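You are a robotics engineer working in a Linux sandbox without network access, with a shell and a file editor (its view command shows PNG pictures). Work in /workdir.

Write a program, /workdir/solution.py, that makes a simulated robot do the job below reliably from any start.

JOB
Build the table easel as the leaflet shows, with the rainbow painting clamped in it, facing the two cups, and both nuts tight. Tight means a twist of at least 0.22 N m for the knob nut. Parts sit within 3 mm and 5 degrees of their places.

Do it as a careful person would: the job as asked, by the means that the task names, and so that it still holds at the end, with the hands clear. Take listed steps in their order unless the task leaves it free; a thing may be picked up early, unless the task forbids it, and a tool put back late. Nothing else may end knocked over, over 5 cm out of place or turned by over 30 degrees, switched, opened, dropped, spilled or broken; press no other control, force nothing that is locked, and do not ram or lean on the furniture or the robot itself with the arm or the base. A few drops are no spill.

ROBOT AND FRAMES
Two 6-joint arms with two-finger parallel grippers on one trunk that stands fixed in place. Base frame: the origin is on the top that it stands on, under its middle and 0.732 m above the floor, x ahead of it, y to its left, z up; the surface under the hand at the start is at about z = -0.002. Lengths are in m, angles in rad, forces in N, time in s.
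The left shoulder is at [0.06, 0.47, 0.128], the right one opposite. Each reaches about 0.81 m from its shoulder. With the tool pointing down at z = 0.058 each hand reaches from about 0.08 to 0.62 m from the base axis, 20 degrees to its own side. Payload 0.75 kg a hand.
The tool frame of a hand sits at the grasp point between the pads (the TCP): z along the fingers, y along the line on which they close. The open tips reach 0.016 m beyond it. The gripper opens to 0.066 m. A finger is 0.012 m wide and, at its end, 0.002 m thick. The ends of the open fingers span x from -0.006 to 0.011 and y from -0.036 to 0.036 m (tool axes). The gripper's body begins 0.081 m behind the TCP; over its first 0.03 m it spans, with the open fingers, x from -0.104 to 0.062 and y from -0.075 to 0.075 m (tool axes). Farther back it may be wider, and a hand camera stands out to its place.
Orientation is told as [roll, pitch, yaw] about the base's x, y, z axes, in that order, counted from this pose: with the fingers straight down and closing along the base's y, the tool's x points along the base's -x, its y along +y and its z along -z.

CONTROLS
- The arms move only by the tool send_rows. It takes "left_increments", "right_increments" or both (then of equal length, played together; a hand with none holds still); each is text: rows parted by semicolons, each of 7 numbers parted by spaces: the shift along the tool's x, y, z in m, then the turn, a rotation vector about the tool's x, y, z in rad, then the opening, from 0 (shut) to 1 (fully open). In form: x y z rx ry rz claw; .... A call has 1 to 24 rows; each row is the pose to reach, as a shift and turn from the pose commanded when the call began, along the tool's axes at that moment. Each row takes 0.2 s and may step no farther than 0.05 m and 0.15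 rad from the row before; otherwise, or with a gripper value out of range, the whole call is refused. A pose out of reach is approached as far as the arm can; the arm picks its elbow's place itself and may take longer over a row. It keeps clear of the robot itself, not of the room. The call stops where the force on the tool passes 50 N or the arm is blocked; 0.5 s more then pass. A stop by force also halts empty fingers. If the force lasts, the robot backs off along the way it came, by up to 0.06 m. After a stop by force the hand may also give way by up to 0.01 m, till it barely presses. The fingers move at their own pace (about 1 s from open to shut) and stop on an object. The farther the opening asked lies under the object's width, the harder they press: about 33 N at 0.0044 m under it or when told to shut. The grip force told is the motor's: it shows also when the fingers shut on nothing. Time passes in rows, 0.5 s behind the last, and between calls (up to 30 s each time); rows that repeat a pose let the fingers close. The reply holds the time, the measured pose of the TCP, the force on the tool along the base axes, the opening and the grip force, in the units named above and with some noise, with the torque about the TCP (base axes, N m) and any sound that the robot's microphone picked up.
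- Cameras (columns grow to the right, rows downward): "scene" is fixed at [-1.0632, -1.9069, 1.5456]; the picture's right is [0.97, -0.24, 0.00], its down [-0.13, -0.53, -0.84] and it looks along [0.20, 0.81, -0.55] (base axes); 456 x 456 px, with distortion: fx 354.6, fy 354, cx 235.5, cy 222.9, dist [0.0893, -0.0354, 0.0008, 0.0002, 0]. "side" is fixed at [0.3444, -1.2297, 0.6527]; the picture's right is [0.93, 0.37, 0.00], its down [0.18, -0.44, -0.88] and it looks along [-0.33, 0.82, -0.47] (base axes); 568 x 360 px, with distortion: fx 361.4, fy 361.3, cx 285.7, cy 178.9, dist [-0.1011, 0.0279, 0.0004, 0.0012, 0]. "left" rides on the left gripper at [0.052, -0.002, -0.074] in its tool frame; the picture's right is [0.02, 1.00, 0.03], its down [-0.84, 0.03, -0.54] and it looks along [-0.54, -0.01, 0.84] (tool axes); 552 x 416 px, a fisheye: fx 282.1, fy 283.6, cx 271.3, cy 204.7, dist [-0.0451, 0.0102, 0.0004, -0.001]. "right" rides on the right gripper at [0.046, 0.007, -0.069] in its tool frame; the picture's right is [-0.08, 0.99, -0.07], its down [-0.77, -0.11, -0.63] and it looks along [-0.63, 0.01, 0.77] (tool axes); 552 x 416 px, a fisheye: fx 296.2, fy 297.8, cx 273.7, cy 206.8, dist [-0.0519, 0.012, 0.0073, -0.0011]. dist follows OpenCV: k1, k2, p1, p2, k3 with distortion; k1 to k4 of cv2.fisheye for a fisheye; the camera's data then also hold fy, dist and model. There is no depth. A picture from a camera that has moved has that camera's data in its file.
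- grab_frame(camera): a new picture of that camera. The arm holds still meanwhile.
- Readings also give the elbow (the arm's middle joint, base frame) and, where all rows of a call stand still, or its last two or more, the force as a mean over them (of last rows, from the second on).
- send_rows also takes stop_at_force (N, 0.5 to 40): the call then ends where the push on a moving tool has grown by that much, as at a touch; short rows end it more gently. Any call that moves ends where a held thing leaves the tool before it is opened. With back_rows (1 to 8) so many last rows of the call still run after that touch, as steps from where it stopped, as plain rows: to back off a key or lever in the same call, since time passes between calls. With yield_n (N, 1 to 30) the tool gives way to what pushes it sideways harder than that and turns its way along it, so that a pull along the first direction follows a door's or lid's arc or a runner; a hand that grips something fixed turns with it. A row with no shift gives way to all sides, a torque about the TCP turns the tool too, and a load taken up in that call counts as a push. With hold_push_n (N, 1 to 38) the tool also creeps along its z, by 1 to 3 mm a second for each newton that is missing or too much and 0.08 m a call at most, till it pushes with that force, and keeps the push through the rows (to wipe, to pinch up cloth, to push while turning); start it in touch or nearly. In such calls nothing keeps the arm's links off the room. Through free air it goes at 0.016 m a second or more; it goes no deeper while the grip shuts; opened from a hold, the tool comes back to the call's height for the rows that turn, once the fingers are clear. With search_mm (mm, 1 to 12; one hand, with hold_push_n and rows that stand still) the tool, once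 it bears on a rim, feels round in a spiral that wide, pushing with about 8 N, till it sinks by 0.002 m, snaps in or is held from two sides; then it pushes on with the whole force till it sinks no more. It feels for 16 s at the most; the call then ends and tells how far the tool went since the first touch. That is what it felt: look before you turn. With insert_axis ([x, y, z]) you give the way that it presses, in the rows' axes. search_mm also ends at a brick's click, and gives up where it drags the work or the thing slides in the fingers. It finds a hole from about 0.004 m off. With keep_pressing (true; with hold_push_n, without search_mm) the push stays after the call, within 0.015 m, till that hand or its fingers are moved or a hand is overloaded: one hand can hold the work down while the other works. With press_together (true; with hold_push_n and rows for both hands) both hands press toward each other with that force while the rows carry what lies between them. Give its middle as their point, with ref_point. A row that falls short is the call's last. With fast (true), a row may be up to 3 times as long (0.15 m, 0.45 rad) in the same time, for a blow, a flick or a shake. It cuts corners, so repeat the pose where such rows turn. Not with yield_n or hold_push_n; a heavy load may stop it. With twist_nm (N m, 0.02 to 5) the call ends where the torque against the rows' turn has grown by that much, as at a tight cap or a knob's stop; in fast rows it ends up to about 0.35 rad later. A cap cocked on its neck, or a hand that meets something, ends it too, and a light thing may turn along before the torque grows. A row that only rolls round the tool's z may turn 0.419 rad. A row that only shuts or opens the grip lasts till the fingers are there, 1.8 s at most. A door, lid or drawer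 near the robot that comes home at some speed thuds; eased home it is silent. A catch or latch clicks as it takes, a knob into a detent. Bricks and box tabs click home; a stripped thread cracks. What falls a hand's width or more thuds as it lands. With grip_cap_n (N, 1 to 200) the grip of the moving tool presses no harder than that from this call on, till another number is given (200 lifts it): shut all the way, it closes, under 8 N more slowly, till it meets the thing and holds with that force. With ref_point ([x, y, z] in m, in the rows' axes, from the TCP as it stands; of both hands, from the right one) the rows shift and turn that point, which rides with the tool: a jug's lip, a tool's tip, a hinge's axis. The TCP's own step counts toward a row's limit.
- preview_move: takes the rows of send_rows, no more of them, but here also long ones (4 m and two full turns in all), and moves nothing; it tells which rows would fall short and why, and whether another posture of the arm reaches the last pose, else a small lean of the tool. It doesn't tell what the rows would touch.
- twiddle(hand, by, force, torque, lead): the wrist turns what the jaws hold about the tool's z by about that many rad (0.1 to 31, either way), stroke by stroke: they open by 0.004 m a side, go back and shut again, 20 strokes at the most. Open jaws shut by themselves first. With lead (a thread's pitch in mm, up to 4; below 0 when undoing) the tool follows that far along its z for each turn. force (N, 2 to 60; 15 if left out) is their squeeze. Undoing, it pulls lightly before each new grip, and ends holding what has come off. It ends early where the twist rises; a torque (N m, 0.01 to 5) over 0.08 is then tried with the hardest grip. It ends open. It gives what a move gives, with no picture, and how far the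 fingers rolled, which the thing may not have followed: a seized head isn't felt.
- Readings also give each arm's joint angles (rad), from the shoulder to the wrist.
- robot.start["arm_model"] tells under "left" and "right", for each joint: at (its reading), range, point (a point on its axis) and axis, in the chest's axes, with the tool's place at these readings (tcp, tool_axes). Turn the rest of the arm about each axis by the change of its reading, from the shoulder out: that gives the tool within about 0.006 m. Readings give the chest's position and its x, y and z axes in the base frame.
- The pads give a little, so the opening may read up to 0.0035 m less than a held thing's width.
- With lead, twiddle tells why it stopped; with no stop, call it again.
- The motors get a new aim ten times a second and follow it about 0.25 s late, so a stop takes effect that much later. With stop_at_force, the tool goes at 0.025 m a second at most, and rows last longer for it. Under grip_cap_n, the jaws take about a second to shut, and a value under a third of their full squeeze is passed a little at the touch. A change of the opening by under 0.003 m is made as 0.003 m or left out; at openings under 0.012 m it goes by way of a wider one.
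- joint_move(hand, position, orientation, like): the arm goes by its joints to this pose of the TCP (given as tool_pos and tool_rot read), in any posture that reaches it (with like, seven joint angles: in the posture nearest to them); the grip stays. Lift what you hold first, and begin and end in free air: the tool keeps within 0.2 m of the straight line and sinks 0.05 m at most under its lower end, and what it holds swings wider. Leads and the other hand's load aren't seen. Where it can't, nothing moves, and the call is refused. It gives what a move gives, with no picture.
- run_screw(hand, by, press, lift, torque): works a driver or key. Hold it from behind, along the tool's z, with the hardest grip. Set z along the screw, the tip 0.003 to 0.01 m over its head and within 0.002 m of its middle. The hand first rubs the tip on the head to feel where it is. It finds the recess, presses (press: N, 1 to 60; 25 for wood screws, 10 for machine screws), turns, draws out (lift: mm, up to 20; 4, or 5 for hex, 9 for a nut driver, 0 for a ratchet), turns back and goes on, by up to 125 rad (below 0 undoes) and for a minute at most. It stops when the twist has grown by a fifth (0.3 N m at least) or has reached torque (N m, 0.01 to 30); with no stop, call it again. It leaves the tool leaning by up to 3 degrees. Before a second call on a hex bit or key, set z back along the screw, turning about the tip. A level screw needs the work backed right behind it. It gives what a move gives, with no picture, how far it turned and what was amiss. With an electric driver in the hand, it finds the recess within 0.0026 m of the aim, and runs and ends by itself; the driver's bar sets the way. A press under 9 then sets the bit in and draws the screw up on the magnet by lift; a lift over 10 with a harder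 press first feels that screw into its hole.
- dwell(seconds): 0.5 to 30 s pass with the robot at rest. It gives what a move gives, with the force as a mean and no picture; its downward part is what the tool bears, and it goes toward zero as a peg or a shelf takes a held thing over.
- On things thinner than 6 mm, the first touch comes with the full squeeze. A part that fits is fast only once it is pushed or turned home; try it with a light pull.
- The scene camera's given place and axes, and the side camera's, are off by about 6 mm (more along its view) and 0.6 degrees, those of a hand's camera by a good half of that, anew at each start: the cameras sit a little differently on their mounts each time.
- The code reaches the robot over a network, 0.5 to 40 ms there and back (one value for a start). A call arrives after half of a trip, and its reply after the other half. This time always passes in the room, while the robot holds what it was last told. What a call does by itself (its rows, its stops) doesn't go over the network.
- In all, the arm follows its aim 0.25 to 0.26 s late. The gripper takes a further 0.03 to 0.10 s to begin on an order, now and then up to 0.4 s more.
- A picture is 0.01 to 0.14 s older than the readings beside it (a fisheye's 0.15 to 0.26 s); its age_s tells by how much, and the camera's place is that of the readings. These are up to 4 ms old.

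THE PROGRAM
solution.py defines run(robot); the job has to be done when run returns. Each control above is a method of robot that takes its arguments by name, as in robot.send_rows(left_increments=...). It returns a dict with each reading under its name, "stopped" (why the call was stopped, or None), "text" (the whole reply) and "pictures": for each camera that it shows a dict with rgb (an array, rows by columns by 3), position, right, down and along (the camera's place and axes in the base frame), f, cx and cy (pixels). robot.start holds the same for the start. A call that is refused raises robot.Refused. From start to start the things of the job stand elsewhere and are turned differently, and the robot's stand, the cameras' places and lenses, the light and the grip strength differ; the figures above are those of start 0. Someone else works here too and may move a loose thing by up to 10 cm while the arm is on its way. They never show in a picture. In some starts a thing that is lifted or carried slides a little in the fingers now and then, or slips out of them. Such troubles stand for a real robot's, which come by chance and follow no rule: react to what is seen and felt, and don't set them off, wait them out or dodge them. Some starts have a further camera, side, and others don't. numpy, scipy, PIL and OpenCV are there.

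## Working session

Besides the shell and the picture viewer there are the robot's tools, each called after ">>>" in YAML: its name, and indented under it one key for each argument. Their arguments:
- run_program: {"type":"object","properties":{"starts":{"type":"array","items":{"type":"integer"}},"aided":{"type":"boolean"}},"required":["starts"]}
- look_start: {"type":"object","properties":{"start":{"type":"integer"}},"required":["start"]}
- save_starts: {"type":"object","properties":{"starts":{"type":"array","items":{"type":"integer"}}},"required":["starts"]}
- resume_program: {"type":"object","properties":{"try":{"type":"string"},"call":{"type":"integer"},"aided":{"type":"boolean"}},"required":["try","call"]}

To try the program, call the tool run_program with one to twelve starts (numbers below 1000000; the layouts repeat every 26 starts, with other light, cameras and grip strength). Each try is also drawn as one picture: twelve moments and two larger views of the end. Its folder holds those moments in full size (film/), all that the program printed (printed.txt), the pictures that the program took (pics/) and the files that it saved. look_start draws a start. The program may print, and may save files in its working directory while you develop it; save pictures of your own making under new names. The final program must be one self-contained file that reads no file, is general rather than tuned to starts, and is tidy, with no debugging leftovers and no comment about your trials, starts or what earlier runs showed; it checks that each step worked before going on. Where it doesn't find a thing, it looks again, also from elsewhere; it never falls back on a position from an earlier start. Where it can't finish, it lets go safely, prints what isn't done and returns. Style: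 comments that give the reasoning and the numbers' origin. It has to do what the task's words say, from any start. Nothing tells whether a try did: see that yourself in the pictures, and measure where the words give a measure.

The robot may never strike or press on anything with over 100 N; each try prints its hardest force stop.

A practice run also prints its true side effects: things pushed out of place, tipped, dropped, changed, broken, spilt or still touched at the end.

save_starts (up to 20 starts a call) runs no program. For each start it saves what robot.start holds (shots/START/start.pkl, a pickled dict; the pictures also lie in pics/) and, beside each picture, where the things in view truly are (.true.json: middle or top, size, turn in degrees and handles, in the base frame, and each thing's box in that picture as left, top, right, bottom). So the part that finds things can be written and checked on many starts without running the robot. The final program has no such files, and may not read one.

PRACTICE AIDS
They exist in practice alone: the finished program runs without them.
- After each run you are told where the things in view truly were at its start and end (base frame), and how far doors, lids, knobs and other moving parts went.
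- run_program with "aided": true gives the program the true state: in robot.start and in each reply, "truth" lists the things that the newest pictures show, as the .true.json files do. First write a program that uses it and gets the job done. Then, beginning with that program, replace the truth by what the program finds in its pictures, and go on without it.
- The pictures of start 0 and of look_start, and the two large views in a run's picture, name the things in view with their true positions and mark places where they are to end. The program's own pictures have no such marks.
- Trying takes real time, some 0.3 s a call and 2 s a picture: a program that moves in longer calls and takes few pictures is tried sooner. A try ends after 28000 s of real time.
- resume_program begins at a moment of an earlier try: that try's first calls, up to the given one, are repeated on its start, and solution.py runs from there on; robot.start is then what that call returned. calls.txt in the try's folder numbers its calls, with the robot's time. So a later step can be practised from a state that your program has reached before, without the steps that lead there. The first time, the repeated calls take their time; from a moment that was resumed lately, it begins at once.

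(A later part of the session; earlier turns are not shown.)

```bash
cd /workdir && f(){ awk -F'[| ]+' -v a=$2 -v b=$3 '$2>=a&&$2<=b' runs/074_start$1/log.txt | grep -E "^1|$4" | grep -v "settle\|MARK" | sed -E 's/^.\|//; s/([0-9]\.[0-9]{2})[0-9]+/\1/g; s/  +/ /g' | cut -c1-150 | awk '/PIC/{printf "P%s ",$3; next}{print}'; }; declare -f f > tools/f.sh; f 307 1010 1047 "fit ledge"; echo; echo; f 310 3245 3480 zzz; echo; f 309 4100 4230 zzz
```

```text
1013 gone [-0.21 0.34 -0.93 -0.78 -0.22 -1.36] width 24.9
P91 1015 fit ledge 0.7 100 0.96 0.4
1017 DROP ledge [223.31 10.45 404.15]
1018 SAID send_rows ['heard: thud'] None
1019 TROUBLE the ledge slipped out of the right hand
P92 1025 fit ledge 0.1 277 0.23 4.3
P93 1027 fit ledge 0.1 437 0.21 3.1
1027 fit ledge 3 425 0.19 2.9
1027 fit ledge 0.1 437 0.21 3.1
1027 fit ledge 3 425 0.19 2.9
1027 fit ledge 0.1 437 0.21 3.1
1027 fit ledge 3 425 0.19 2.9
1027 fit ledge 0.1 401 0.11 2.7
1027 fit ledge 3 399 0.09 2.7
1027 fit ledge 0.1 349 0.11 1.7
1027 fit ledge 3 334 0.1 3.1
1027 fit ledge 0.1 316 0.13 2.5
1027 fit ledge 3 317 0.11 2.6
1027 fit ledge 0.1 287 0.1 1.9
1027 fit ledge 3 283 0.07 1.3
1027 fit ledge 0.1 256 0.11 2.2
1027 fit ledge 3 255 0.1 2.0
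1027 fit ledge 0.1 198 0.03 0.3
1027 fit ledge 3 183 0.02 1.9
1027 fit ledge 0.1 185 0.06 2.1
1027 fit ledge 3 180 0.03 1.2
1027 fit ledge 0.1 199 0.1 2.2
1027 fit ledge 3 201 0.06 1.2
1027 fit ledge 0.1 230 0.07 2.4
1027 fit ledge 3 253 0.04 3.0
1027 fit ledge 0.1 188 0.07 2.5
1027 fit ledge 3 192 0.04 1.9
1027 fit ledge 0.1 182 0.08 1.7
1027 fit ledge 3 174 0.04 1.3
1027 fit ledge 0.1 119 0.06 0.8
1027 fit ledge 3 115 0.03 2.9
1027 fit ledge 0.1 91 0.11 0.1
1027 fit ledge 3 77 0.1 1.4
1027 fit ledge 0.1 62 0.11 4.2
1027 fit ledge 3 56 0.15 2.6
1027 fit ledge 0.1 44 0.19 3.6
1027 fit ledge 3 42 0.65 5.7
1027 fit ledge 0.1 31 0.41 3.1
1027 fit ledge 3 31 0.46 1.8
1027 look_at ledge 0.65 [164.32 0.49 9.46] TRUE [ -8.5 0.5 158.6] tilt 18
P94 1029 fit ledge 0.1 197 0.24 1.4
1029 fit ledge 3 209 0.33 2.7
1029 fit ledge 0.1 156 0.11 1.4
1029 fit ledge 3 153 0.13 1.0
1029 fit ledge 0.1 197 0.24 1.4
1029 fit ledge 3 209 0.33 2.7
1029 fit ledge 0.1 193 0.25 2.5
1029 fit ledge 3 195 0.24 1.7
1029 fit ledge 0.1 194 0.16 0.3
1029 fit ledge 3 178 0.04 1.9
1029 fit ledge 0.1 199 0.12 2.7
1029 fit ledge 3 169 0.14 2.5
1029 fit ledge 0.1 202 0.14 1.8
1029 fit ledge 3 208 0.2 2.9
1029 fit ledge 0.1 192 0.11 1.6
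1029 fit ledge 3 199 0.11 2.6
1029 fit ledge 0.1 189 0.11 1.3
1029 fit ledge 3 165 0.06 1.8
1029 fit ledge 0.1 215 0.07 1.9
1029 fit ledge 3 181 0.07 2.1
1029 fit ledge 0.1 202 0.09 2.1
1029 fit ledge 3 171 0.03 2.3
1029 fit ledge 0.1 196 0.08 2.0
1029 fit ledge 3 191 0.07 1.8
1029 fit ledge 0.1 196 0.13 1.9
1029 fit ledge 3 206 0.18 2.5
1029 fit ledge 0.1 199 0.14 0.6
1029 fit ledge 3 161 0.08 3.2
1029 fit ledge 0.1 194 0.06 0.4
1029 fit ledge 3 175 0.11 3.4
1029 fit ledge 0.1 184 0.07 0.4
1029 fit ledge 3 159 0.07 2.2
1029 fit ledge 0.1 176 0.13 0.9
1029 fit ledge 3 152 0.13 2.1
1029 fit ledge 0.1 157 0.16 1.4
1029 fit ledge 3 156 0.14 0.9
1029 fit ledge 0.1 112 0.2 4.0
1029 fit ledge 3 114 0.27 4.1
1029 look_at ledge 0.42 [164.32 0.48 9.46] TRUE [ -8.5 0.5 158.6] tilt 18
P95 P96 1033 fit ledge 0.1 301 0.14 1.6
1033 fit ledge 3 314 0.1 1.0
1033 fit ledge 0.1 270 0.27 2.0
1033 fit ledge 3 269 0.3 2.6
1033 fit ledge 0.1 301 0.14 1.6
1033 fit ledge 3 314 0.1 1.0
1033 fit ledge 0.1 316 0.06 2.4
1033 fit ledge 3 320 0.02 1.7
1033 fit ledge 0.1 334 0.03 0.4
1033 fit ledge 3 325 -0.0 0.3
1033 fit ledge 0.1 326 0.03 0.5
1033 fit ledge 3 333 0.0 0.3
1033 fit ledge 0.1 340 0.01 0.6
1033 fit ledge 3 338 -0.02 0.7
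1033 fit ledge 0.1 325 0.01 0.4
1033 fit ledge 3 332 -0.02 0.7
1033 fit ledge 0.1 351 0.01 0.3
1033 fit ledge 3 318 -0.03 1.0
1033 fit ledge 0.1 330 0.06 0.3
1033 fit ledge 3 352 0.01 0.5
1033 fit ledge 0.1 340 0.05 1.8
1033 fit ledge 3 335 0.02 1.2
1033 fit ledge 0.1 326 0.06 1.6
1033 fit ledge 3 322 0.02 1.3
1033 fit ledge 0.1 350 0.08 1.7
1033 fit ledge 3 340 0.05 1.1
1033 fit ledge 0.1 334 0.13 2.1
1033 fit ledge 3 320 0.1 1.6
1033 fit ledge 0.1 290 0.17 1.2
1033 fit ledge 3 280 0.16 2.4
1033 fit ledge 0.1 288 0.27 2.3
1033 fit ledge 3 285 0.25 2.1
1033 fit ledge 0.1 286 0.31 0.9
1033 fit ledge 3 280 0.29 1.5
1033 fit ledge 0.1 279 0.29 3.0
1033 fit ledge 3 261 0.27 1.3
1033 fit ledge 0.1 290 0.36 2.1
1033 fit ledge 3 292 0.35 1.8
1033 look_at ledge 0.42 [164.28 0.71 0.22] TRUE [ -8.5 0.5 158.6] tilt 18
P97 1035 fit ledge 0.1 295 0.11 1.6
1035 fit ledge 3 295 0.09 2.4
1035 fit ledge 0.1 227 0.19 1.3
1035 fit ledge 3 263 0.17 1.1
1035 fit ledge 0.1 295 0.11 1.6
1035 fit ledge 3 295 0.09 2.4
1035 fit ledge 0.1 308 0.12 0.8
1035 fit ledge 3 313 0.07 1.1
1035 fit ledge 0.1 330 0.13 1.1
1035 fit ledge 3 314 0.07 1.0
1035 fit ledge 0.1 326 0.12 1.2
1035 fit ledge 3 326 0.11 1.5
1035 fit ledge 0.1 326 0.1 1.2
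1035 fit ledge 3 319 0.1 2.1
1035 fit ledge 0.1 322 0.13 1.1
1035 fit ledge 3 315 0.1 1.2
1035 fit ledge 0.1 325 0.1 1.1
1035 fit ledge 3 302 0.07 2.4
1035 fit ledge 0.1 339 0.11 2.3
1035 fit ledge 3 329 0.09 2.1
1035 fit ledge 0.1 299 0.11 1.6
1035 fit ledge 3 170 0.03 2.3
1035 fit ledge 0.1 184 0.09 1.1
1035 fit ledge 3 168 0.05 0.7
1035 fit ledge 0.1 158 0.12 1.5
1035 fit ledge 3 154 0.03 1.2
1035 fit ledge 0.1 164 0.1 2.7
1035 fit ledge 3 168 0.12 3.2
1035 fit ledge 0.1 163 0.12 3.2
1035 fit ledge 3 170 0.16 3.2
1035 fit ledge 0.1 179 0.19 3.8
1035 fit ledge 3 200 0.22 4.2
1035 fit ledge 0.1 229 0.25 3.4
1035 fit ledge 3 230 0.25 3.4
1035 fit ledge 0.1 253 0.2 1.4
1035 fit ledge 3 260 0.15 1.1
1035 fit ledge 0.1 252 0.12 2.1
1035 fit ledge 3 257 0.12 2.7
1035 look_at ledge 0.42 [164.28 0.71 0.22] TRUE [ -8.5 0.5 158.6] tilt 18
1035 TROUBLE the ledge isn't in its place
P98 P99 P100 P101 1046 SAID send_rows ['stopped in row 15 (left hand): the force on the tool passed its limit at 50 N (the readings are from after the stop); the comman
1046 TROUBLE the left arm was stopped: stopped in row 15 (left hand): the force on the tool passed its limit at 50 N (the readings are from after the 


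3245 DROP ledge [ 330.02 -161.46 303.74]
3246 SAID send_rows ['heard: thud'] None
3247 TROUBLE the ledge slipped out of the right hand
P118 P119 P120 P121 P122 3262 identified ledge True [ 357.41 -156.15 19.94] [ 0. -0.04 -1. ] [([0.27, -0.10, 0.06], -4.0, 87), ([0.26, 0.03, 0.06], -103.0, 87), ([0.35, -0.15,
3262 fetch ledge direct inf by table 11.20 here 2.16 finish 0.21
3262 take right ledge [-72. -13. 6.] [0. 0. 1.] [1. 0. 0.]
P123 P124 3272 gone [ 0.8 8.14 10.34 25.05 -11.44 0.65] width 0.0
3272 TROUBLE the fingers didn't close on the ledge
P125 P126 P127 P128 P129 3286 identified ledge True [ 358.1 -166.5 14.46] [ 0. 0.33 -0.94] [([0.27, -0.10, 0.06], -4.0, 87), ([0.26, 0.03, 0.06], -103.0, 87), ([0.35, -0.16, 0
3387 fetch ledge direct inf by table inf here 2.39 finish 0.21
3387 drag right ledge [ 22. -11.88 0. 24.02 -1.63 0. 49.81 -7.17 0. ] [-0.15 -0.09 -0.98]
P130 P131 P132 P133 P134 P135 3415 identified ledge True [ 369.12 -159.17 13.27] [ 0. 0.36 -0.93] [([0.27, -0.10, 0.06], -4.0, 87), ([0.26, 0.03, 0.06], -103.0, 87), ([0.36, -0.16,
3415 fetch ledge direct inf by table inf here 2.64 finish 0.21
3415 drag right ledge [ 20.68 -14.05 0. 24.87 -16.45 0. 40.91 -11.23 0. ] [-0.15 0.09 -0.98]
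P136 P137 P138 P139 P140 P141 3441 identified ledge False [ 371.44 -163.16 15.06] [-0.02 0.14 -0.99] [([0.27, -0.10, 0.06], -4.0, 87), ([0.26, 0.03, 0.06], -103.0, 87), ([0.36, -0.
P142 P143 P144 P145 3451 identified ledge False [ 370.97 -162.99 15.13] [-0.01 0.15 -0.99] [([0.27, -0.10, 0.06], -4.0, 87), ([0.26, 0.03, 0.06], -103.0, 87), ([0.36, -0.
P146 P147 P148 P149 3462 identified ledge True [ 371.34 -160.59 19.65] [-0. -0.06 -1. ] [([0.27, -0.10, 0.06], -4.0, 87), ([0.26, 0.03, 0.06], -103.0, 87), ([0.36, -0.16,
3468 fetch ledge direct inf by table 11.75 here 2.21 finish 0.21
3468 take right ledge [-72. -13. 3.81] [-0.71 0. 0.71] [0.71 0. 0.71]
P150 3472 TROUBLE the ledge is no longer where it was
P151 P152 P153 
4104 entered 38.1 of 38.5
4131 short [-0.27 0.55 7.87]
P261 4139 look_at ledge 0.42 [0. 0. 0.] TRUE [-1.1 -0.7 -2.2] tilt 2
P262 4143 missing base 0.03 False [109.56 -92.83]
4143 look_at ledge 0.89 [-0.85 0.17 2.25] TRUE [-1.1 -0.7 -2.2] tilt 2
P263 4147 look_at peg 0.75 [0.3 0.26 2.88] TRUE [ 0.4 0.3 -0.4] tilt 87
P264 4151 look_at peg 0.42 [-0.59 0.07 1.2 ] TRUE [-130.4 -1.8 -66.4] tilt 90
P265 4153 look_at peg 0.42 [-0.59 0.08 1.18] TRUE [-130.4 -1.8 -66.4] tilt 90
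P266 P267 4161 look_at peg 0.42 [0. 0. 0.] TRUE [-130.4 -1.8 -66.4] tilt 90
P268 4165 look_at peg 0.42 [0. 0. 0.] TRUE [-130.4 -1.8 -66.4] tilt 90
4165 TROUBLE the peg is built in, but isn't in its place
P269 4167 route [ 0.36 -0.09 -1.45] [ 0.35 -0.08 -1.46 0.29 -0.03 -1.46 0.27 -0.01 -1.46] [12.65] [0. 0. 0. 0. 0. 0. 0. 0.]
4167 take right base [ 89.25 -75. 25.06] [ 0. 0.5 -0.87] [0. 0.87 0.5 ]
P270 P271 4178 gone [-1.13 -1.63 -1.47 -6.49 3.74 -2.84] width 21.5
P272 P273 4189 look_at peg 0.42 [0. 0. 0.] TRUE [-56.2 65.9 -66.4] tilt 90
P274 4192 look_at peg 0.42 [0. 0. 0.] TRUE [-56.2 65.9 -66.4] tilt 90
P275 P276 4199 look_at peg 0.42 [0. 0. 0.] TRUE [-56.2 65.9 -66.4] tilt 90
P277 4202 look_at peg 0.42 [0. 0. 0.] TRUE [-56.2 65.9 -66.4] tilt 90
4202 TROUBLE the peg is built in, but isn't in its place
P278 P279 4210 look_at peg 0.42 [0. 0. 0.] TRUE [147.8 -0.2 -0.4] tilt 87
P280 4212 look_at peg 0.56 [-0.39 0.13 1.65] TRUE [-56.2 65.9 -66.4] tilt 90
P281 4214 fetch painting direct 0.46 by table 4.38 here 0.14 finish 0.21
4214 take left painting [ 0. 0. 40.] [ 0.26 0. -0.97] [-0.97 0. -0.26]
P282 P283 4226 gone [-0.33 -1.01 -0.42 -1.37 -1. -1.22] width 14.8
P284 
```

```bash
cd /workdir && . tools/f.sh; grep "identified ledge" runs/074_start310/log.txt | sed -E 's/\[\(.*\(\[/([/' | cut -c1-130; f 310 3247 3262 "ledge cand" | awk '$NF>0.45||/P1/' | tail -22;  grep -n "LEDGE =" -A3 src/d_parts.py; f 309 3428 4104 zzz | sed -E 's/\[\(.*//' | cut -c1-130 | grep -v "^P[0-9 P]*$" | sed -E 's/(P[0-9]+ )+(P[0-9]+)/\2/' | head -48; tools/py tools/off.py 074_start310 120,121,122,124,128,129 "f=0.9,cols=3"
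```

```text
1|3262 identified ledge True [ 357.41 -156.15   19.94] [ 0.   -0.04 -1.  ] ([0.353, -0.159, 0.008], -172.0, 159)]
1|3286 identified ledge True [ 358.1  -166.5    14.46] [ 0.    0.33 -0.94] ([0.353, -0.168, 0.008], -177.0, 159)]
1|3415 identified ledge True [ 369.12 -159.17   13.27] [ 0.    0.36 -0.93] ([0.364, -0.161, 0.008], -175.0, 159)]
1|3441 identified ledge False [ 371.44 -163.16   15.06] [-0.02  0.14 -0.99] ([0.366, -0.161, 0.008], -175.0, 159)]
1|3451 identified ledge False [ 370.97 -162.99   15.13] [-0.01  0.15 -0.99] ([0.366, -0.161, 0.008], -175.0, 159)]
1|3462 identified ledge True [ 371.34 -160.59   19.65] [-0.   -0.06 -1.  ] ([0.366, -0.161, 0.008], -175.0, 159)]
1|3486 identified ledge False [ 369.84 -162.54   22.92] [ 0.   -0.3  -0.95] ([0.366, -0.161, 0.008], -175.0, 159)]
1|3496 identified ledge True [ 371.21 -160.42   13.65] [-0.    0.35 -0.94] ([0.366, -0.161, 0.008], -175.0, 159)]
1|3525 identified ledge False [ 374.19 -165.41   15.88] [-0.01  0.08 -1.  ] ([0.369, -0.163, 0.008], -175.0, 159)]
1|3533 identified ledge False [ 374.47 -164.79   14.77] [ 0.01  0.14 -0.99] ([0.369, -0.163, 0.008], -175.0, 159)]
1|3542 identified ledge True [ 373.67 -162.04   13.76] [-0.    0.34 -0.94] ([0.369, -0.163, 0.008], -175.0, 159)]
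1|3573 identified ledge True [ 373.57 -162.93   19.37] [-0.   -0.07 -1.  ] ([0.369, -0.163, 0.008], -175.0, 159)]
1|3595 identified ledge True [ 373.65 -161.33   13.56] [-0.    0.35 -0.94] ([0.369, -0.163, 0.008], -175.0, 159)]
1|3656 identified ledge True [ 361.67 -160.97   12.71] [-0.    0.35 -0.94] ([0.357, -0.162, 0.008], -177.0, 159)]
1|3684 identified ledge True [ 314.82 -149.79   13.42] [-0.    0.35 -0.94] ([0.31, -0.15, 0.008], -174.0, 159)]
1|3816 identified ledge True [ 318.82 -150.86   13.86] [-0.    0.32 -0.95] ([0.314, -0.151, 0.008], -174.0, 159)]
1|3843 identified ledge False [ 324.47 -154.56   15.81] [ 0.    0.07 -1.  ] ([0.319, -0.15, 0.008], -174.0, 159)]
1|3852 identified ledge False [ 324.33 -149.49   12.39] [-0.    0.33 -0.95] ([0.319, -0.15, 0.008], -174.0, 159)]
1|3862 identified ledge True [ 323.59 -150.1    12.8 ] [ 0.    0.35 -0.94] ([0.319, -0.15, 0.008], -174.0, 159)]
1|4011 identified ledge False [ 331.52 -149.6    15.28] [-0.02  0.34 -0.94] ([0.327, -0.15, 0.008], -174.0, 159)]
1|4020 identified ledge True [ 331.66 -149.51   13.14] [ 0.    0.35 -0.94] ([0.327, -0.15, 0.008], -174.0, 159)]
1|4052 identified ledge True [ 337.87 -148.63   13.34] [-0.    0.35 -0.94] ([0.333, -0.149, 0.008], -174.0, 159)]
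1|4080 identified ledge False [ 343.53 -150.15   16.46] [-0.02  0.04 -1.  ] ([0.338, -0.148, 0.008], -175.0, 159)]
1|4091 identified ledge False [ 343.61 -145.52   15.  ] [ 0.01 -0.08 -1.  ] ([0.338, -0.148, 0.008], -175.0, 159)]
1|4101 identified ledge True [ 343.65 -154.78   21.52] [-0.   -0.23 -0.97] ([0.338, -0.148, 0.008], -175.0, 159)]
1|4119 identified ledge False [ 343.04 -147.34   15.55] [-0.01  0.31 -0.95] ([0.338, -0.148, 0.008], -175.0, 159)]
1|4128 identified ledge True [ 342.16 -145.12   18.67] [ 0.   -0.05 -1.  ] ([0.338, -0.148, 0.008], -175.0, 159)]
1|4143 identified ledge True [ 343.18 -147.23   16.57] [-0.   -0.05 -1.  ] ([0.338, -0.148, 0.008], -175.0, 159)]
3247 TROUBLE the ledge slipped out of the right hand
P118 P119 3254 ledge cand 0.84 [ 358. -164. 14.] -171 0.7
3254 ledge cand 0.76 [ 264. -161. 79.] -167 0.46
3254 ledge cand 0.76 [ 360. -164. 16.] 7 0.54
3254 ledge cand 0.72 [ 358. -169. 29.] 7 0.49
3254 ledge cand 0.71 [ 358. -164. 23.] -171 0.56
3254 ledge cand 0.62 [ 358. -171. 36.] -171 0.76
P120 P121 P122 3262 ledge cand 0.78 [ 358. -160. 14.] -171 0.59
3262 ledge cand 0.67 [ 358. -163. 23.] -171 0.5
3262 ledge cand 0.51 [ 358. -163. 36.] -175 0.51
3262 take right ledge [-72. -13. 6.] [0. 0. 1.] [1. 0. 0.]
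34:LEDGE = Shape([box(84, (-11, 14), (0, 32), WOOD), box(84, (-40, -11), (0, 14), WOOD),
35-               box(84, (-40, -29), (14, 21), WOOD)], slots(10.5, 7.5, (0, 32)))
36-PAINTING = Shape([box(63.5, 7.8, 51, BLACK), box(63.5, (7.8, 8), 51, PALE), box(63.5, (-8, -7.8), (34, 51), BLACK)]
37-                 + [box(x, (-8, -7.8), (-51, 34), hue)
3428 DROP ledge [252.27 -35.64 336.36]
3429 SAID send_rows ['heard: thud'] None
3430 TROUBLE the ledge slipped out of the right hand
P104 3438 look_at ledge 0.42 [0. 0. 0.] TRUE [-49.5 120.4 -84.2] tilt 159
P105 3443 look_at ledge 0.42 [0. 0. 0.] TRUE [-49.5 120.4 -84.2] tilt 159
P107 3450 look_at ledge 0.42 [0. 0. 0.] TRUE [-49.5 120.4 -84.2] tilt 159
P108 3453 look_at ledge 0.42 [0. 0. 0.] TRUE [-49.5 120.4 -84.2] tilt 159
3453 TROUBLE the ledge isn't in its place
P116 3473 identified ledge False [359.32 50.64 16.44] [-0.02 0.1 -1. ] 
P120 3483 identified ledge False [359.38 50.84 16.06] [-0.02 0.09 -1. ] 
P125 3499 identified ledge False [149.42 19.36 27.29] [ 0.01 0.99 -0.12] 
P130 3515 identified ledge True [363.72 46.79 12.89] [-0.01 0.35 -0.94] 
3540 fetch ledge direct inf by table inf here 2.59 finish 0.22
3540 drag right ledge [ 22.94 9.95 0. 70.87 -51.94 0. -32.67 -208.28 0. ] [-0.23 0.41 -0.88]
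P136 3572 identified ledge False [433.76 -98.33 26.28] [-0.03 -1. 0. ] 
P140 3583 identified ledge False [422.01 -92.36 13.98] [ 0.01 0.23 -0.97] 
P147 3600 identified ledge False [204.75 -12.87 34.28] [-0.03 -0.94 -0.35] 
P151 3610 identified ledge False [425.13 -94.67 15.75] [ 0. -0. 1.] 
P155 3621 identified ledge False [236.39 -84.13 27.13] [-0. -0.99 0.16] 
P159 3636 identified ledge False [425.47 -95.06 15.28] [-0. -0. -1.] 
P165 3656 identified ledge False [423.23 -84.66 20.98] [-0.02 0.23 0.97] 
P172 3672 identified ledge False [312.83 366.33 26.67] [0. 1. 0.] 
P176 3682 identified ledge False [116.43 225.11 32.39] [ 0.01 0.96 -0.28] 
P180 3691 TROUBLE a ledge is nowhere to be seen
P185 3704 identified ledge False [159.68 50.75 53.5 ] [0.19 0.98 0.02] 
P189 3714 identified ledge False [157.5 44.94 26.66] [ 0. -1. 0.] 
P194 3725 identified ledge False [320.38 329.64 15.81] [ 0.01 0.02 -1. ] 
P198 3735 identified ledge False [317.63 319.18 14.83] [ 0. 0.03 -1. ] 
P204 3749 identified ledge False [373.46 327.13 27.16] [-0.08 0.99 -0.07] 
P210 3766 identified ledge True [420.6 -93.82 13.39] [-0. 0.35 -0.94] 
3823 fetch ledge direct inf by table inf here 2.74 finish 0.22
3823 drag right ledge [ -20.09 14.88 0. -29.14 -18.92 0. -118.83 -123.73 0. ] [-0.09 0.15 -0.98]
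P216 3852 identified ledge True [ 307.13 -215.6 14.27] [-0. 0.35 -0.94] 
3853 fetch ledge direct inf by table inf here 2.76 finish 0.22
3854 drag right ledge [-16.99 -18.34 0. -45.24 -14.52 0. -39.31 -12.16 0. ] [-0.09 -0.15 -0.98]
P222 3880 identified ledge False [ 272.14 -226.33 17.06] [-0.01 0.16 -0.99] 
P226 3889 identified ledge True [ 270.4 -225.3 13.93] [-0. 0.36 -0.93] 
3892 fetch ledge direct inf by table inf here 2.54 finish 0.22
3892 drag right ledge [ 0. 0. 0. 35.91 9.95 0. 43.03 19.69 0. ] [-0.09 -0.15 -0.98]
P232 3919 identified ledge False [ 318.29 -204.99 14.61] [-0.02 0.14 -0.99] 
P236 3928 identified ledge True [ 316.27 -204.26 14.27] [ 0. 0.35 -0.94] 
3928 fetch ledge direct inf by table inf here 2.81 finish 0.22
3928 drag right ledge [ 1.77 24.94 0. -23.62 -11.4 0. -25.21 -31.61 0. ] [ 0.17 -0. -0.98]
P242 3956 identified ledge True [ 287.93 -229.86 15.14] [-0. 0.35 -0.94] 
3958 fetch ledge direct inf by table inf here 2.62 finish 0.22
3958 drag right ledge [ 0. 0. 0. 6.58 43.02 0. 31.29 31.08 0. ] [ 0. 0.17 -0.98]
P248 3986 identified ledge True [ 314.86 -192.59 15.32] [ 0. -0.04 -1. ] 
3986 fetch ledge direct inf by table 11.57 here 2.50 finish 0.22
```

View /workdir/tmp/a.png

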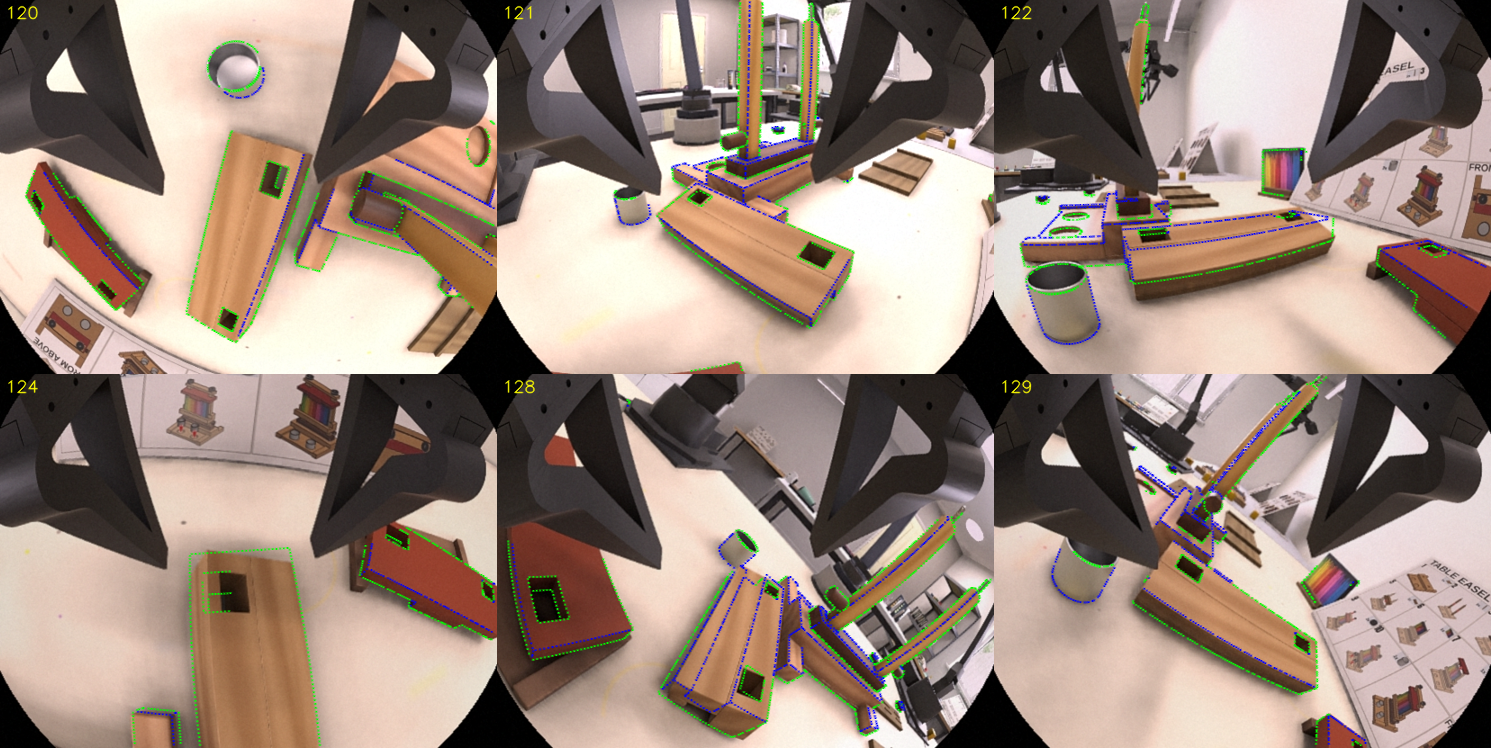

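```bash
cd /workdir; wc -l src/*; ls tmp | head -50; cat tools/build.py | head -60
```

```text
   146 src/a_geom.py
    83 src/b_kin.py
   140 src/c_solids.py
    66 src/d_parts.py
   208 src/e_belief.py
   335 src/f_vision.py
   222 src/g_find.py
   224 src/h_arm.py
   136 src/i_space.py
   351 src/j_plan.py
   213 src/k_look.py
   446 src/l_hand.py
   339 src/m_job.py
  2909 total
BF.pkl
a.png
b.png
c1.py
c2.py
cal.py
cal4.pkl
cam.py
col0.npy
col0.pkl
col1.npy
col1.pkl
col10.npy
col11.npy
col2.npy
col3.npy
col4.npy
col5.npy
col6.npy
col7.npy
col8.npy
col9.npy
d1.py
e.py
e1.py
e2.py
e3.py
e4.py
e5.py
e7.py
e8.py
final_069.py
final_071.py
fing.pkl
fing.py
g1.py
k1.py
k2.py
l1.py
l2.py
lay1.png
lay2.png
lock0
lock1
mem.txt
o.txt
o1.txt
o2.txt
o3.txt
o4.txt
#!/usr/bin/env python3
"""build.py final | dev [extra.py ...]"""
import sys,glob,re,py_compile
s=''.join(open(f).read() for f in sorted(glob.glob('/workdir/src/*.py')))
if sys.argv[1]=='final':
    s=''.join(l for l in s.splitlines(True) if not re.match(r'\s*(LOG|MARK)\(',l))
    assert 'LOG(' not in s
else:
    s+=''.join('\n\n'+open(f).read() for f in sys.argv[2:])
open('/workdir/solution.py','w').write(s);py_compile.compile('/workdir/solution.py',doraise=True);print(len(s.splitlines()),'lines')
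```

```bash
cd /workdir; cat src/m_job.py
```

```text
# ----------------------------------------------------------------------------
# The job
# ----------------------------------------------------------------------------

FOOTPRINT = Shape([box(100, (-112, 70), (0, BEAM_TOP))], step=12 * MM)
# Where the beam should stand for both hands to reach every seat (m ahead of the robot), going by the
# grasp planner: with the cups toward the robot, and with the cups away from it.
STANDS = ((-90 * DEG, 0.22, 0.29), (90 * DEG, 0.19, 0.26))
STROKE = 5.4       # rad: the range of the hand's roll, less a margin


def place_of(T):
    return np.r_[T[:2, 3], heading(T[:3, 0])]


class Job(Fitter):

    def __init__(self, robot):
        super().__init__(robot)
        self.steps = leaflet_steps(self.base)
        self.seats = [seat for seats in self.steps.values() for seat in seats]
        self.plan = [("find the parts", self.survey), ("find the painting", self.find_painting),
                     ("bring the base within reach", self.place_base), ("stand the painting up", self.raise_painting)]
        for name in self.steps:
            self.plan.append((f"fit the {name}" + "s" * (name in PAIRS), partial(self.complete, name)))
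        self.plan += [("check the finished easel", self.last_check), ("clear the hands", self.stand_clear)]

    def find_painting(self):
        if not self.painting.known:
            self.search(self.painting)

    def misplacement(self, places):
        """0 for the best place (x, y, yaw) of the base, 1 at the edge of those that will do."""
        x, y, yaw = np.moveaxis(places, -1, 0)
        off = np.linalg.norm([[(2 * x - near - far) / (far - near), y / 0.05, wrap(yaw - facing) / (20 * DEG)]
                              for facing, near, far in STANDS], axis=1).min(0)
        # A hand has to point straight down from 35 mm over its nut, which with a large kit takes all its reach.
        kin, post = self.arms[0].kin, POSTS[1] * MM * self.belief.size
        rise = self.steps["nut"][0].ideal[2, 3] + 35 * MM + kin.hand - apply(self.belief.stand.T, kin.shoulder)[2]
        out = np.hypot(x + post * abs(np.cos(yaw)) - kin.shoulder[0],
                       abs(y) - post * abs(np.sin(yaw)) + kin.shoulder[1])
        return np.maximum(off, 1.4 + (np.hypot(out, rise) - kin.upper - kin.fore) / (20 * MM))

    def base_route(self):
        """Poses through which to slide the base to a good place, past the boards and as few parts as can be."""
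        chart, size = self.ground.chart, self.belief.size
        points = np.dstack([chart.grid, np.zeros(chart.grid.shape[:2])])
        loose = [part for part in self.parts[1:] if part.known and not part.seat]
        layers = [self.ground.gaps(self.ground.clutter, self.belief.fixed)]
        layers += [part.body.distance(points + part.body.middle * Z) for part in loose]
        rim = FOOTPRINT.points[FOOTPRINT.points[:, 2] == 0] @ [size, size * 1j, 0]
        now = place_of(self.base.T)
        toll = 100 if any(seat.part for seat in self.seats) else 3      # for each m: a half-built easel makes no detour

        def along(routes):
            corners = np.concatenate([np.tile(now, (len(routes), 1, 1)), routes.reshape(-1, 3, 3)], 1)
            return np.concatenate([np.linspace(corners[:, i], corners[:, i + 1], 7, axis=1) for i in range(3)], 1)

        def cost(routes):
            places = along(routes)
            swept = (places[..., :2] @ [1, 1j])[..., None] + rim * np.exp(1j * places[..., 2:])
            cells = np.stack([swept.real, swept.imag], -1)
            gaps = np.array([chart.read(layer, cells).min(2) for layer in layers])
            lack = np.maximum(np.minimum(gaps[:, :, :1] - 2 * MM, 12 * MM) - gaps, 0).max(2)
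            length = abs(np.diff(swept, axis=1)).max(2).sum(1)
            off = self.misplacement(places[:, -1])
            return lack[0] / MM + (lack[1:] > 0).sum(0) + 2 * off ** 2 + off ** 6 + toll * length, lack

        facing, near, far = self.random.choice(STANDS, 3000).T
        ends = np.c_[self.random.uniform(near, far), 0 * near, now[2] + wrap(facing - now[2])]
        ends += self.random.normal(0, [0.005, 0.03, 0.2], ends.shape)
        shares = np.sort(np.c_[self.random.uniform(size=(len(ends), 3, 2)), np.ones((len(ends), 3, 1))])
        routes = (now + shares.transpose(0, 2, 1) * (ends - now)[:, None]).reshape(-1, 9)
        route = seek(lambda routes: cost(routes)[0], routes, [0.04, 0.04, 0.2] * 2 + [0.015, 0.015, 0.1], self.random)
        LOG("route", now, route, cost(route[None])[0], cost(route[None])[1].ravel() * 1e3)
        return ([shift(x, y) @ turn(yaw * Z) for x, y, yaw in along(route[None])[0]],
                [part for part, lack in zip(loose, cost(route[None])[1][1:, 0]) if lack > 0])

    def place_base(self):
        """The tops of the uprights are within both hands' reach only with the base near the robot and square to it."""
        for _ in range(12):
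            if self.base.missed:
                self.inspect(self.base)
            off = self.misplacement(place_of(self.base.T))
            if off < 1.1:
                return
            route, in_the_way = self.base_route()
            if off < min(self.misplacement(place_of(route[-1])) + 0.25, 1.6):
                return      # the boards leave no better place
            if in_the_way and self.setbacks < 3:
                self.inspect(in_the_way[0])
                handling = self.handling(in_the_way[0])
                spot, costs = handling.stopover(self.random, handling.on_table(handling.part.T) + handling.holding,
                                                keep_out=[Body(FOOTPRINT, T, 1.3 * self.belief.size)
                                                          for T in route[::2]])
                self.set_down(self.pick_up(handling, costs), spot)
            else:
                self.slide_base(route)
                for part in in_the_way:      # what couldn't be cleared away has been pushed along
                    self.inspect(part)
        raise Trouble("the base can't be brought within reach")

    def slide_base(self, route):
        """Slide the base by a side rail, as far along the route as one grasp allows."""
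        handling = self.handling(self.base)
        costs = np.maximum.accumulate(handling.at(route, [0 * Z]) + handling.slant(route) + handling.holding)
        last = max(np.isfinite(costs.min((1, 2))).sum() - 1, 1)
        arm, grasp = handling.best(costs[last])
        self.take(self.base, arm, grasp)
        hold = inv(route[0]) @ arm.T
        arm.follow(arm.postures(np.array(route[:last + 1]) @ hold)[0], 0.25)
        self.base.kind.rests[0].put(self.base, route[last], 6, 4)
        self.let_go(arm)
        self.inspect(self.base)

    def raise_painting(self):
        """If the painting has toppled, both hands have to get at it, and later the uprights would be in their way."""
        painting = self.painting
        for attempt in range(1, 7):
            if painting.needs_both_hands or painting.tumbled:
                self.search(painting)
            if not painting.needs_both_hands:
                return
            handling = self.handling(painting)
            spot, costs = handling.stopover(self.random, handling.on_table(painting.T) + handling.holding)
            if np.isfinite(costs.min()):
                self.set_down(self.pick_up(handling, costs), spot)
            else:
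                (self.rearrange if attempt % 6 else self.drag)(painting)
        raise Trouble("the painting doesn't stand up")

    def look_at(self, seat, eyes):
        """Measure a fitted part: at home, or else along the way in. Tells whether it was seen."""
        part, last = seat.part, max(seat.offset()[0], 0)
        points = Body(part.shape, seat.before(last / 2), self.belief.size).world(part.shape.sparse)
        end_on = [points.mean(0) - seat.way] * 3      # from there it wouldn't show how far in the part is
        front = -self.base.T[:3, 1] * (part.name == "painting")      # only from there both its sides show
        picture = self.view(points, 0.09 + part.shape.radius + last / 2,
                            elevation=(3, 65), unlike=eyes[-2:] + end_on, side=front)
        if not picture:
            raise Trouble(f"no hand finds a place to look at the {part.name} from")
        eyes.append(picture.eye)
        self.review(picture, but=[part])
        before, best = self.belief.save(), (0.5, None)
        for back in [seat.thread, last, *np.linspace(0, seat.depth, 3 + int(seat.depth / (12 * MM)))]:
            seat.expect(back)
            quality = self.track(picture, part) or 0
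            if quality > best[0]:
                best = quality + 0.08, self.belief.save()
            self.belief.restore(before)
            if quality > 0.65:
                break
        self.belief.restore(best[1] or before)
        LOG("look_at", part.name, round(best[0] - 0.08, 2), np.array(seat.offset()) * [1e3, 1e3, 1 / DEG], TRUE(seat))
        return best[1] is not None

    def check(self, seat):
        """Make sure that a part sits within the 3 mm and 5 degrees allowed, less what the measurement may err."""
        part, eyes, sightings = seat.part, [], 0
        for look in range(5 if part.name == "painting" else 4):
            if self.look_at(seat, eyes):
                sightings += 1
                short, across, turned = seat.offset()
                # A push puts these two right. It is asked for less readily each time, since little is left to gain.
                aside = abs((inv(seat.T) @ part.T)[0, 3]) * (short < 3 * MM) / (1.25 + 0.2 * self.setbacks)
                if {"peg": short, "painting": aside}.get(part.name, 0) > (1 + 0.4 * look) * MM:
                    self.press(seat)
                elif short < seat.thread + 2.4 * MM and across < 2.6 * MM and turned < 4.5 * DEG or part.name == "peg":
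                    seat.checked = True
                    return
            if look == 1:
                self.inspect(self.base)
                self.unsettle()
        later = [other for other in self.seats[self.seats.index(seat):] if other.part and other.kind is not seat.kind]
        if later or seat.strokes:
            raise Trouble(f"the {part.name} is built in, but isn't in its place")
        if sightings > 1:
            return self.refit(seat)
        part.fall()
        part.seat = seat.part = None
        raise Trouble(f"the {part.name} isn't in its place")

    def refit(self, seat):
        """Take a part that sits askew or short of home, draw it out and put it in again."""
        part, handling = seat.part, self.handling(seat.part)
        arm, grasp = handling.best(handling.at([part.T], [0 * Z])[0] + handling.in_seat(seat)[0] + handling.holding)
        self.take(part, arm, grasp)
        arm.glide(seat.before(0) @ inv(part.value), -seat.way, seat.depth + 10 * MM, 8 * MM, push=8 * MM)
        if seat.offset()[0] < seat.depth:
            raise Trouble(f"the {part.name} doesn't come out")
        part.seat = seat.part = None
        self.unsettle()
        self.fit(arm, seat)

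    def hold_base(self, arm):
        handling = self.handling(self.base)
        handling.holding[self.arms.index(arm.other)] = np.inf
        self.pinch(self.base, *handling.best(handling.at([self.base.T], [0 * Z])[0] + handling.holding))
        self.unsettle()

    def tighten(self, seat):
        """Turn a nut by some strokes. The first six run it down, in a grip too light to harm the thread.

        Then the other hand holds the base, or the easel would turn along, and they go on in twos, firmly.
        """
        def tool(up):
            # At this height the tips hold the nut all the way down and still clear the head rail by 5 mm.
            T = pose(TOOL_DOWN, seat.before(14 * MM + up)[:3, 3])
            return T @ turn((-STROKE / 2 - arm.postures(T)[0][5]) * Z)

        arm, firmly = min(self.arms, key=lambda arm: norm(seat.T[:3, 3] - arm.kin.shoulder)), seat.strokes >= 6
        if seat.strokes > 24:
            raise Trouble("the nut doesn't get tight")
        (self.hold_base if firmly else self.park)(arm.other)
        arm.grip(56 * MM)
        self.go(arm, arm.postures(tool(STANDOFF))[0])
        for _ in range(2 if firmly else 6 - seat.strokes):
            self.review(arm.picture())
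            arm.release = arm.opening
            arm.settle(tool(0), -Z, [PAD], 1 * MM)
            seat.strokes += 1
            if firmly:
                over = self.pull_tight(arm)
                seat.thread, seat.checked = seat.thread * (not over), not over
            else:
                arm.shut(6)
                over = arm.roll(STROKE, twist_nm=0.15)["stopped"]
                seat.strokes = 6 if over else seat.strokes
            LOG("stroke", seat.strokes, round(arm.q[5], 2), round(arm.width * 1e3, 1), gap(seat.T, arm.T)[:3] * 1e3, TRUE(seat))
            arm.wish = arm.posture
            arm.grip(arm.release)
            arm.straight(moved(arm.T, 15 * MM * Z))
            arm.release = None
            seat.expect(max(seat.thread - seat.strokes * STROKE / (2 * math.pi) * PITCH * MM, 0))
            self.unsettle()
            arm.regain_aim()
            if not seat.thread:
                break
            arm.follow([arm.postures(tool(STANDOFF))[0]], 1.1)
            if over:
                break
        if firmly:
            self.let_go(arm.other)

    def pull_tight(self, arm):
        """One firm stroke, step by step. Tells whether the nut got tight in it.

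        The hand's roll tells the twist, less what the joint's own friction shows when it turns empty.
        """
        def twist(angle):
            return arm.roll(angle)[arm.side + "_torque"][2]

        friction, twists = np.mean([twist(0.05) for _ in range(4)]), np.zeros(1)
        arm.shut()
        # Once the nut is down the twist grows by 0.6 N m a rad. It is read to 0.025: three times over 0.3 is no chance.
        while arm.wish[5] < STROKE / 2 - 0.1 and arm.width > 22 * MM:
            twists = np.append(twists, twist(0.3 if twists[-1] < 0.1 else 0.07) - friction)
            LOG("  pull", round(friction, 2), twists[-1:], round(arm.width * 1e3, 1), level=2)
            if sum(twists[-5:] > 0.3) > 2 or twists[-1] > 0.45:
                return True
        return False

    def complete(self, name):
        """Do one step of the leaflet, or what is left of it."""
        seats = self.steps[name]
        for _ in range(40):
            unchecked = [seat for seat in self.seats if seat.part and not seat.checked]
            empty = [seat for seat in self.seats[:self.seats.index(seats[-1]) + 1] if not seat.part]
            slack = [seat for seat in seats if seat.thread]
            if self.base.missed:
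                self.inspect(self.base)
                if self.setbacks and self.misplacement(place_of(self.base.T)) > 1.5:
                    self.place_base()
            elif unchecked:
                self.check(unchecked[-1])
            elif empty or slack:
                MARK(name)
                if empty:
                    self.fit(*self.fetch([seat for seat in empty if seat.kind is empty[0].kind]))
                else:
                    self.tighten(slack[-1])      # the other nut would swing the head rail forward
                # The pegs sit loosely, and walk outward whenever the frame is handled.
                for seat in self.steps["peg"]:
                    seat.checked &= name in ("peg", "cup")
            else:
                return
        raise Trouble(f"the {name} doesn't stay in its place")

    def last_check(self):
        for seat in self.steps["peg"]:
            self.press(seat)
        for seat in self.seats:
            seat.checked = False
        self.complete("cup")

    def stand_clear(self):
        for arm in self.arms:
            self.park(arm)

    def free_hands(self):
        """After a setback: leave a part that has gone in where it is, and set any other one down."""
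        for arm in self.arms:
            part = arm.load
            if part is self.base:
                part.kind.rests[0].put(part, shift(*part.T[:2, 3]) @ turn(heading(part.T[:3, 0]) * Z), 6, 4)
            elif part and part.seat:
                self.leave(arm)
            elif part:
                part.tries += 1
                (self.put_aside if part.tries < 6 else self.lower)(arm)
            if arm.release is not None:
                self.let_go(arm)

    def work(self):
        """Go through the plan. A step that fails is taken up again where it stands, eight times at the most."""
        while self.plan and self.setbacks < 8:
            name, step = self.plan[0]
            try:
                self.free_hands()
                MARK(name)
                step()
                self.plan, self.setbacks = self.plan[1:], 0
            except Trouble as trouble:
                print(f"Setback ({name}): {trouble}.")
                LOG("TROUBLE", trouble)
                self.setbacks += 1
                self.base.missed = True      # it may have been moved, and everything else goes by it


def run(robot):
    job = Job(robot)
    job.work()
    undone = [name for name, _ in job.plan[:-1]]
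    if job.plan:
        job.plan, job.setbacks = job.plan[-1:], 0
        job.work()
    print("Not done: " + ", ".join(undone) + "." if undone else "The easel is built and both nuts are tight.")
```

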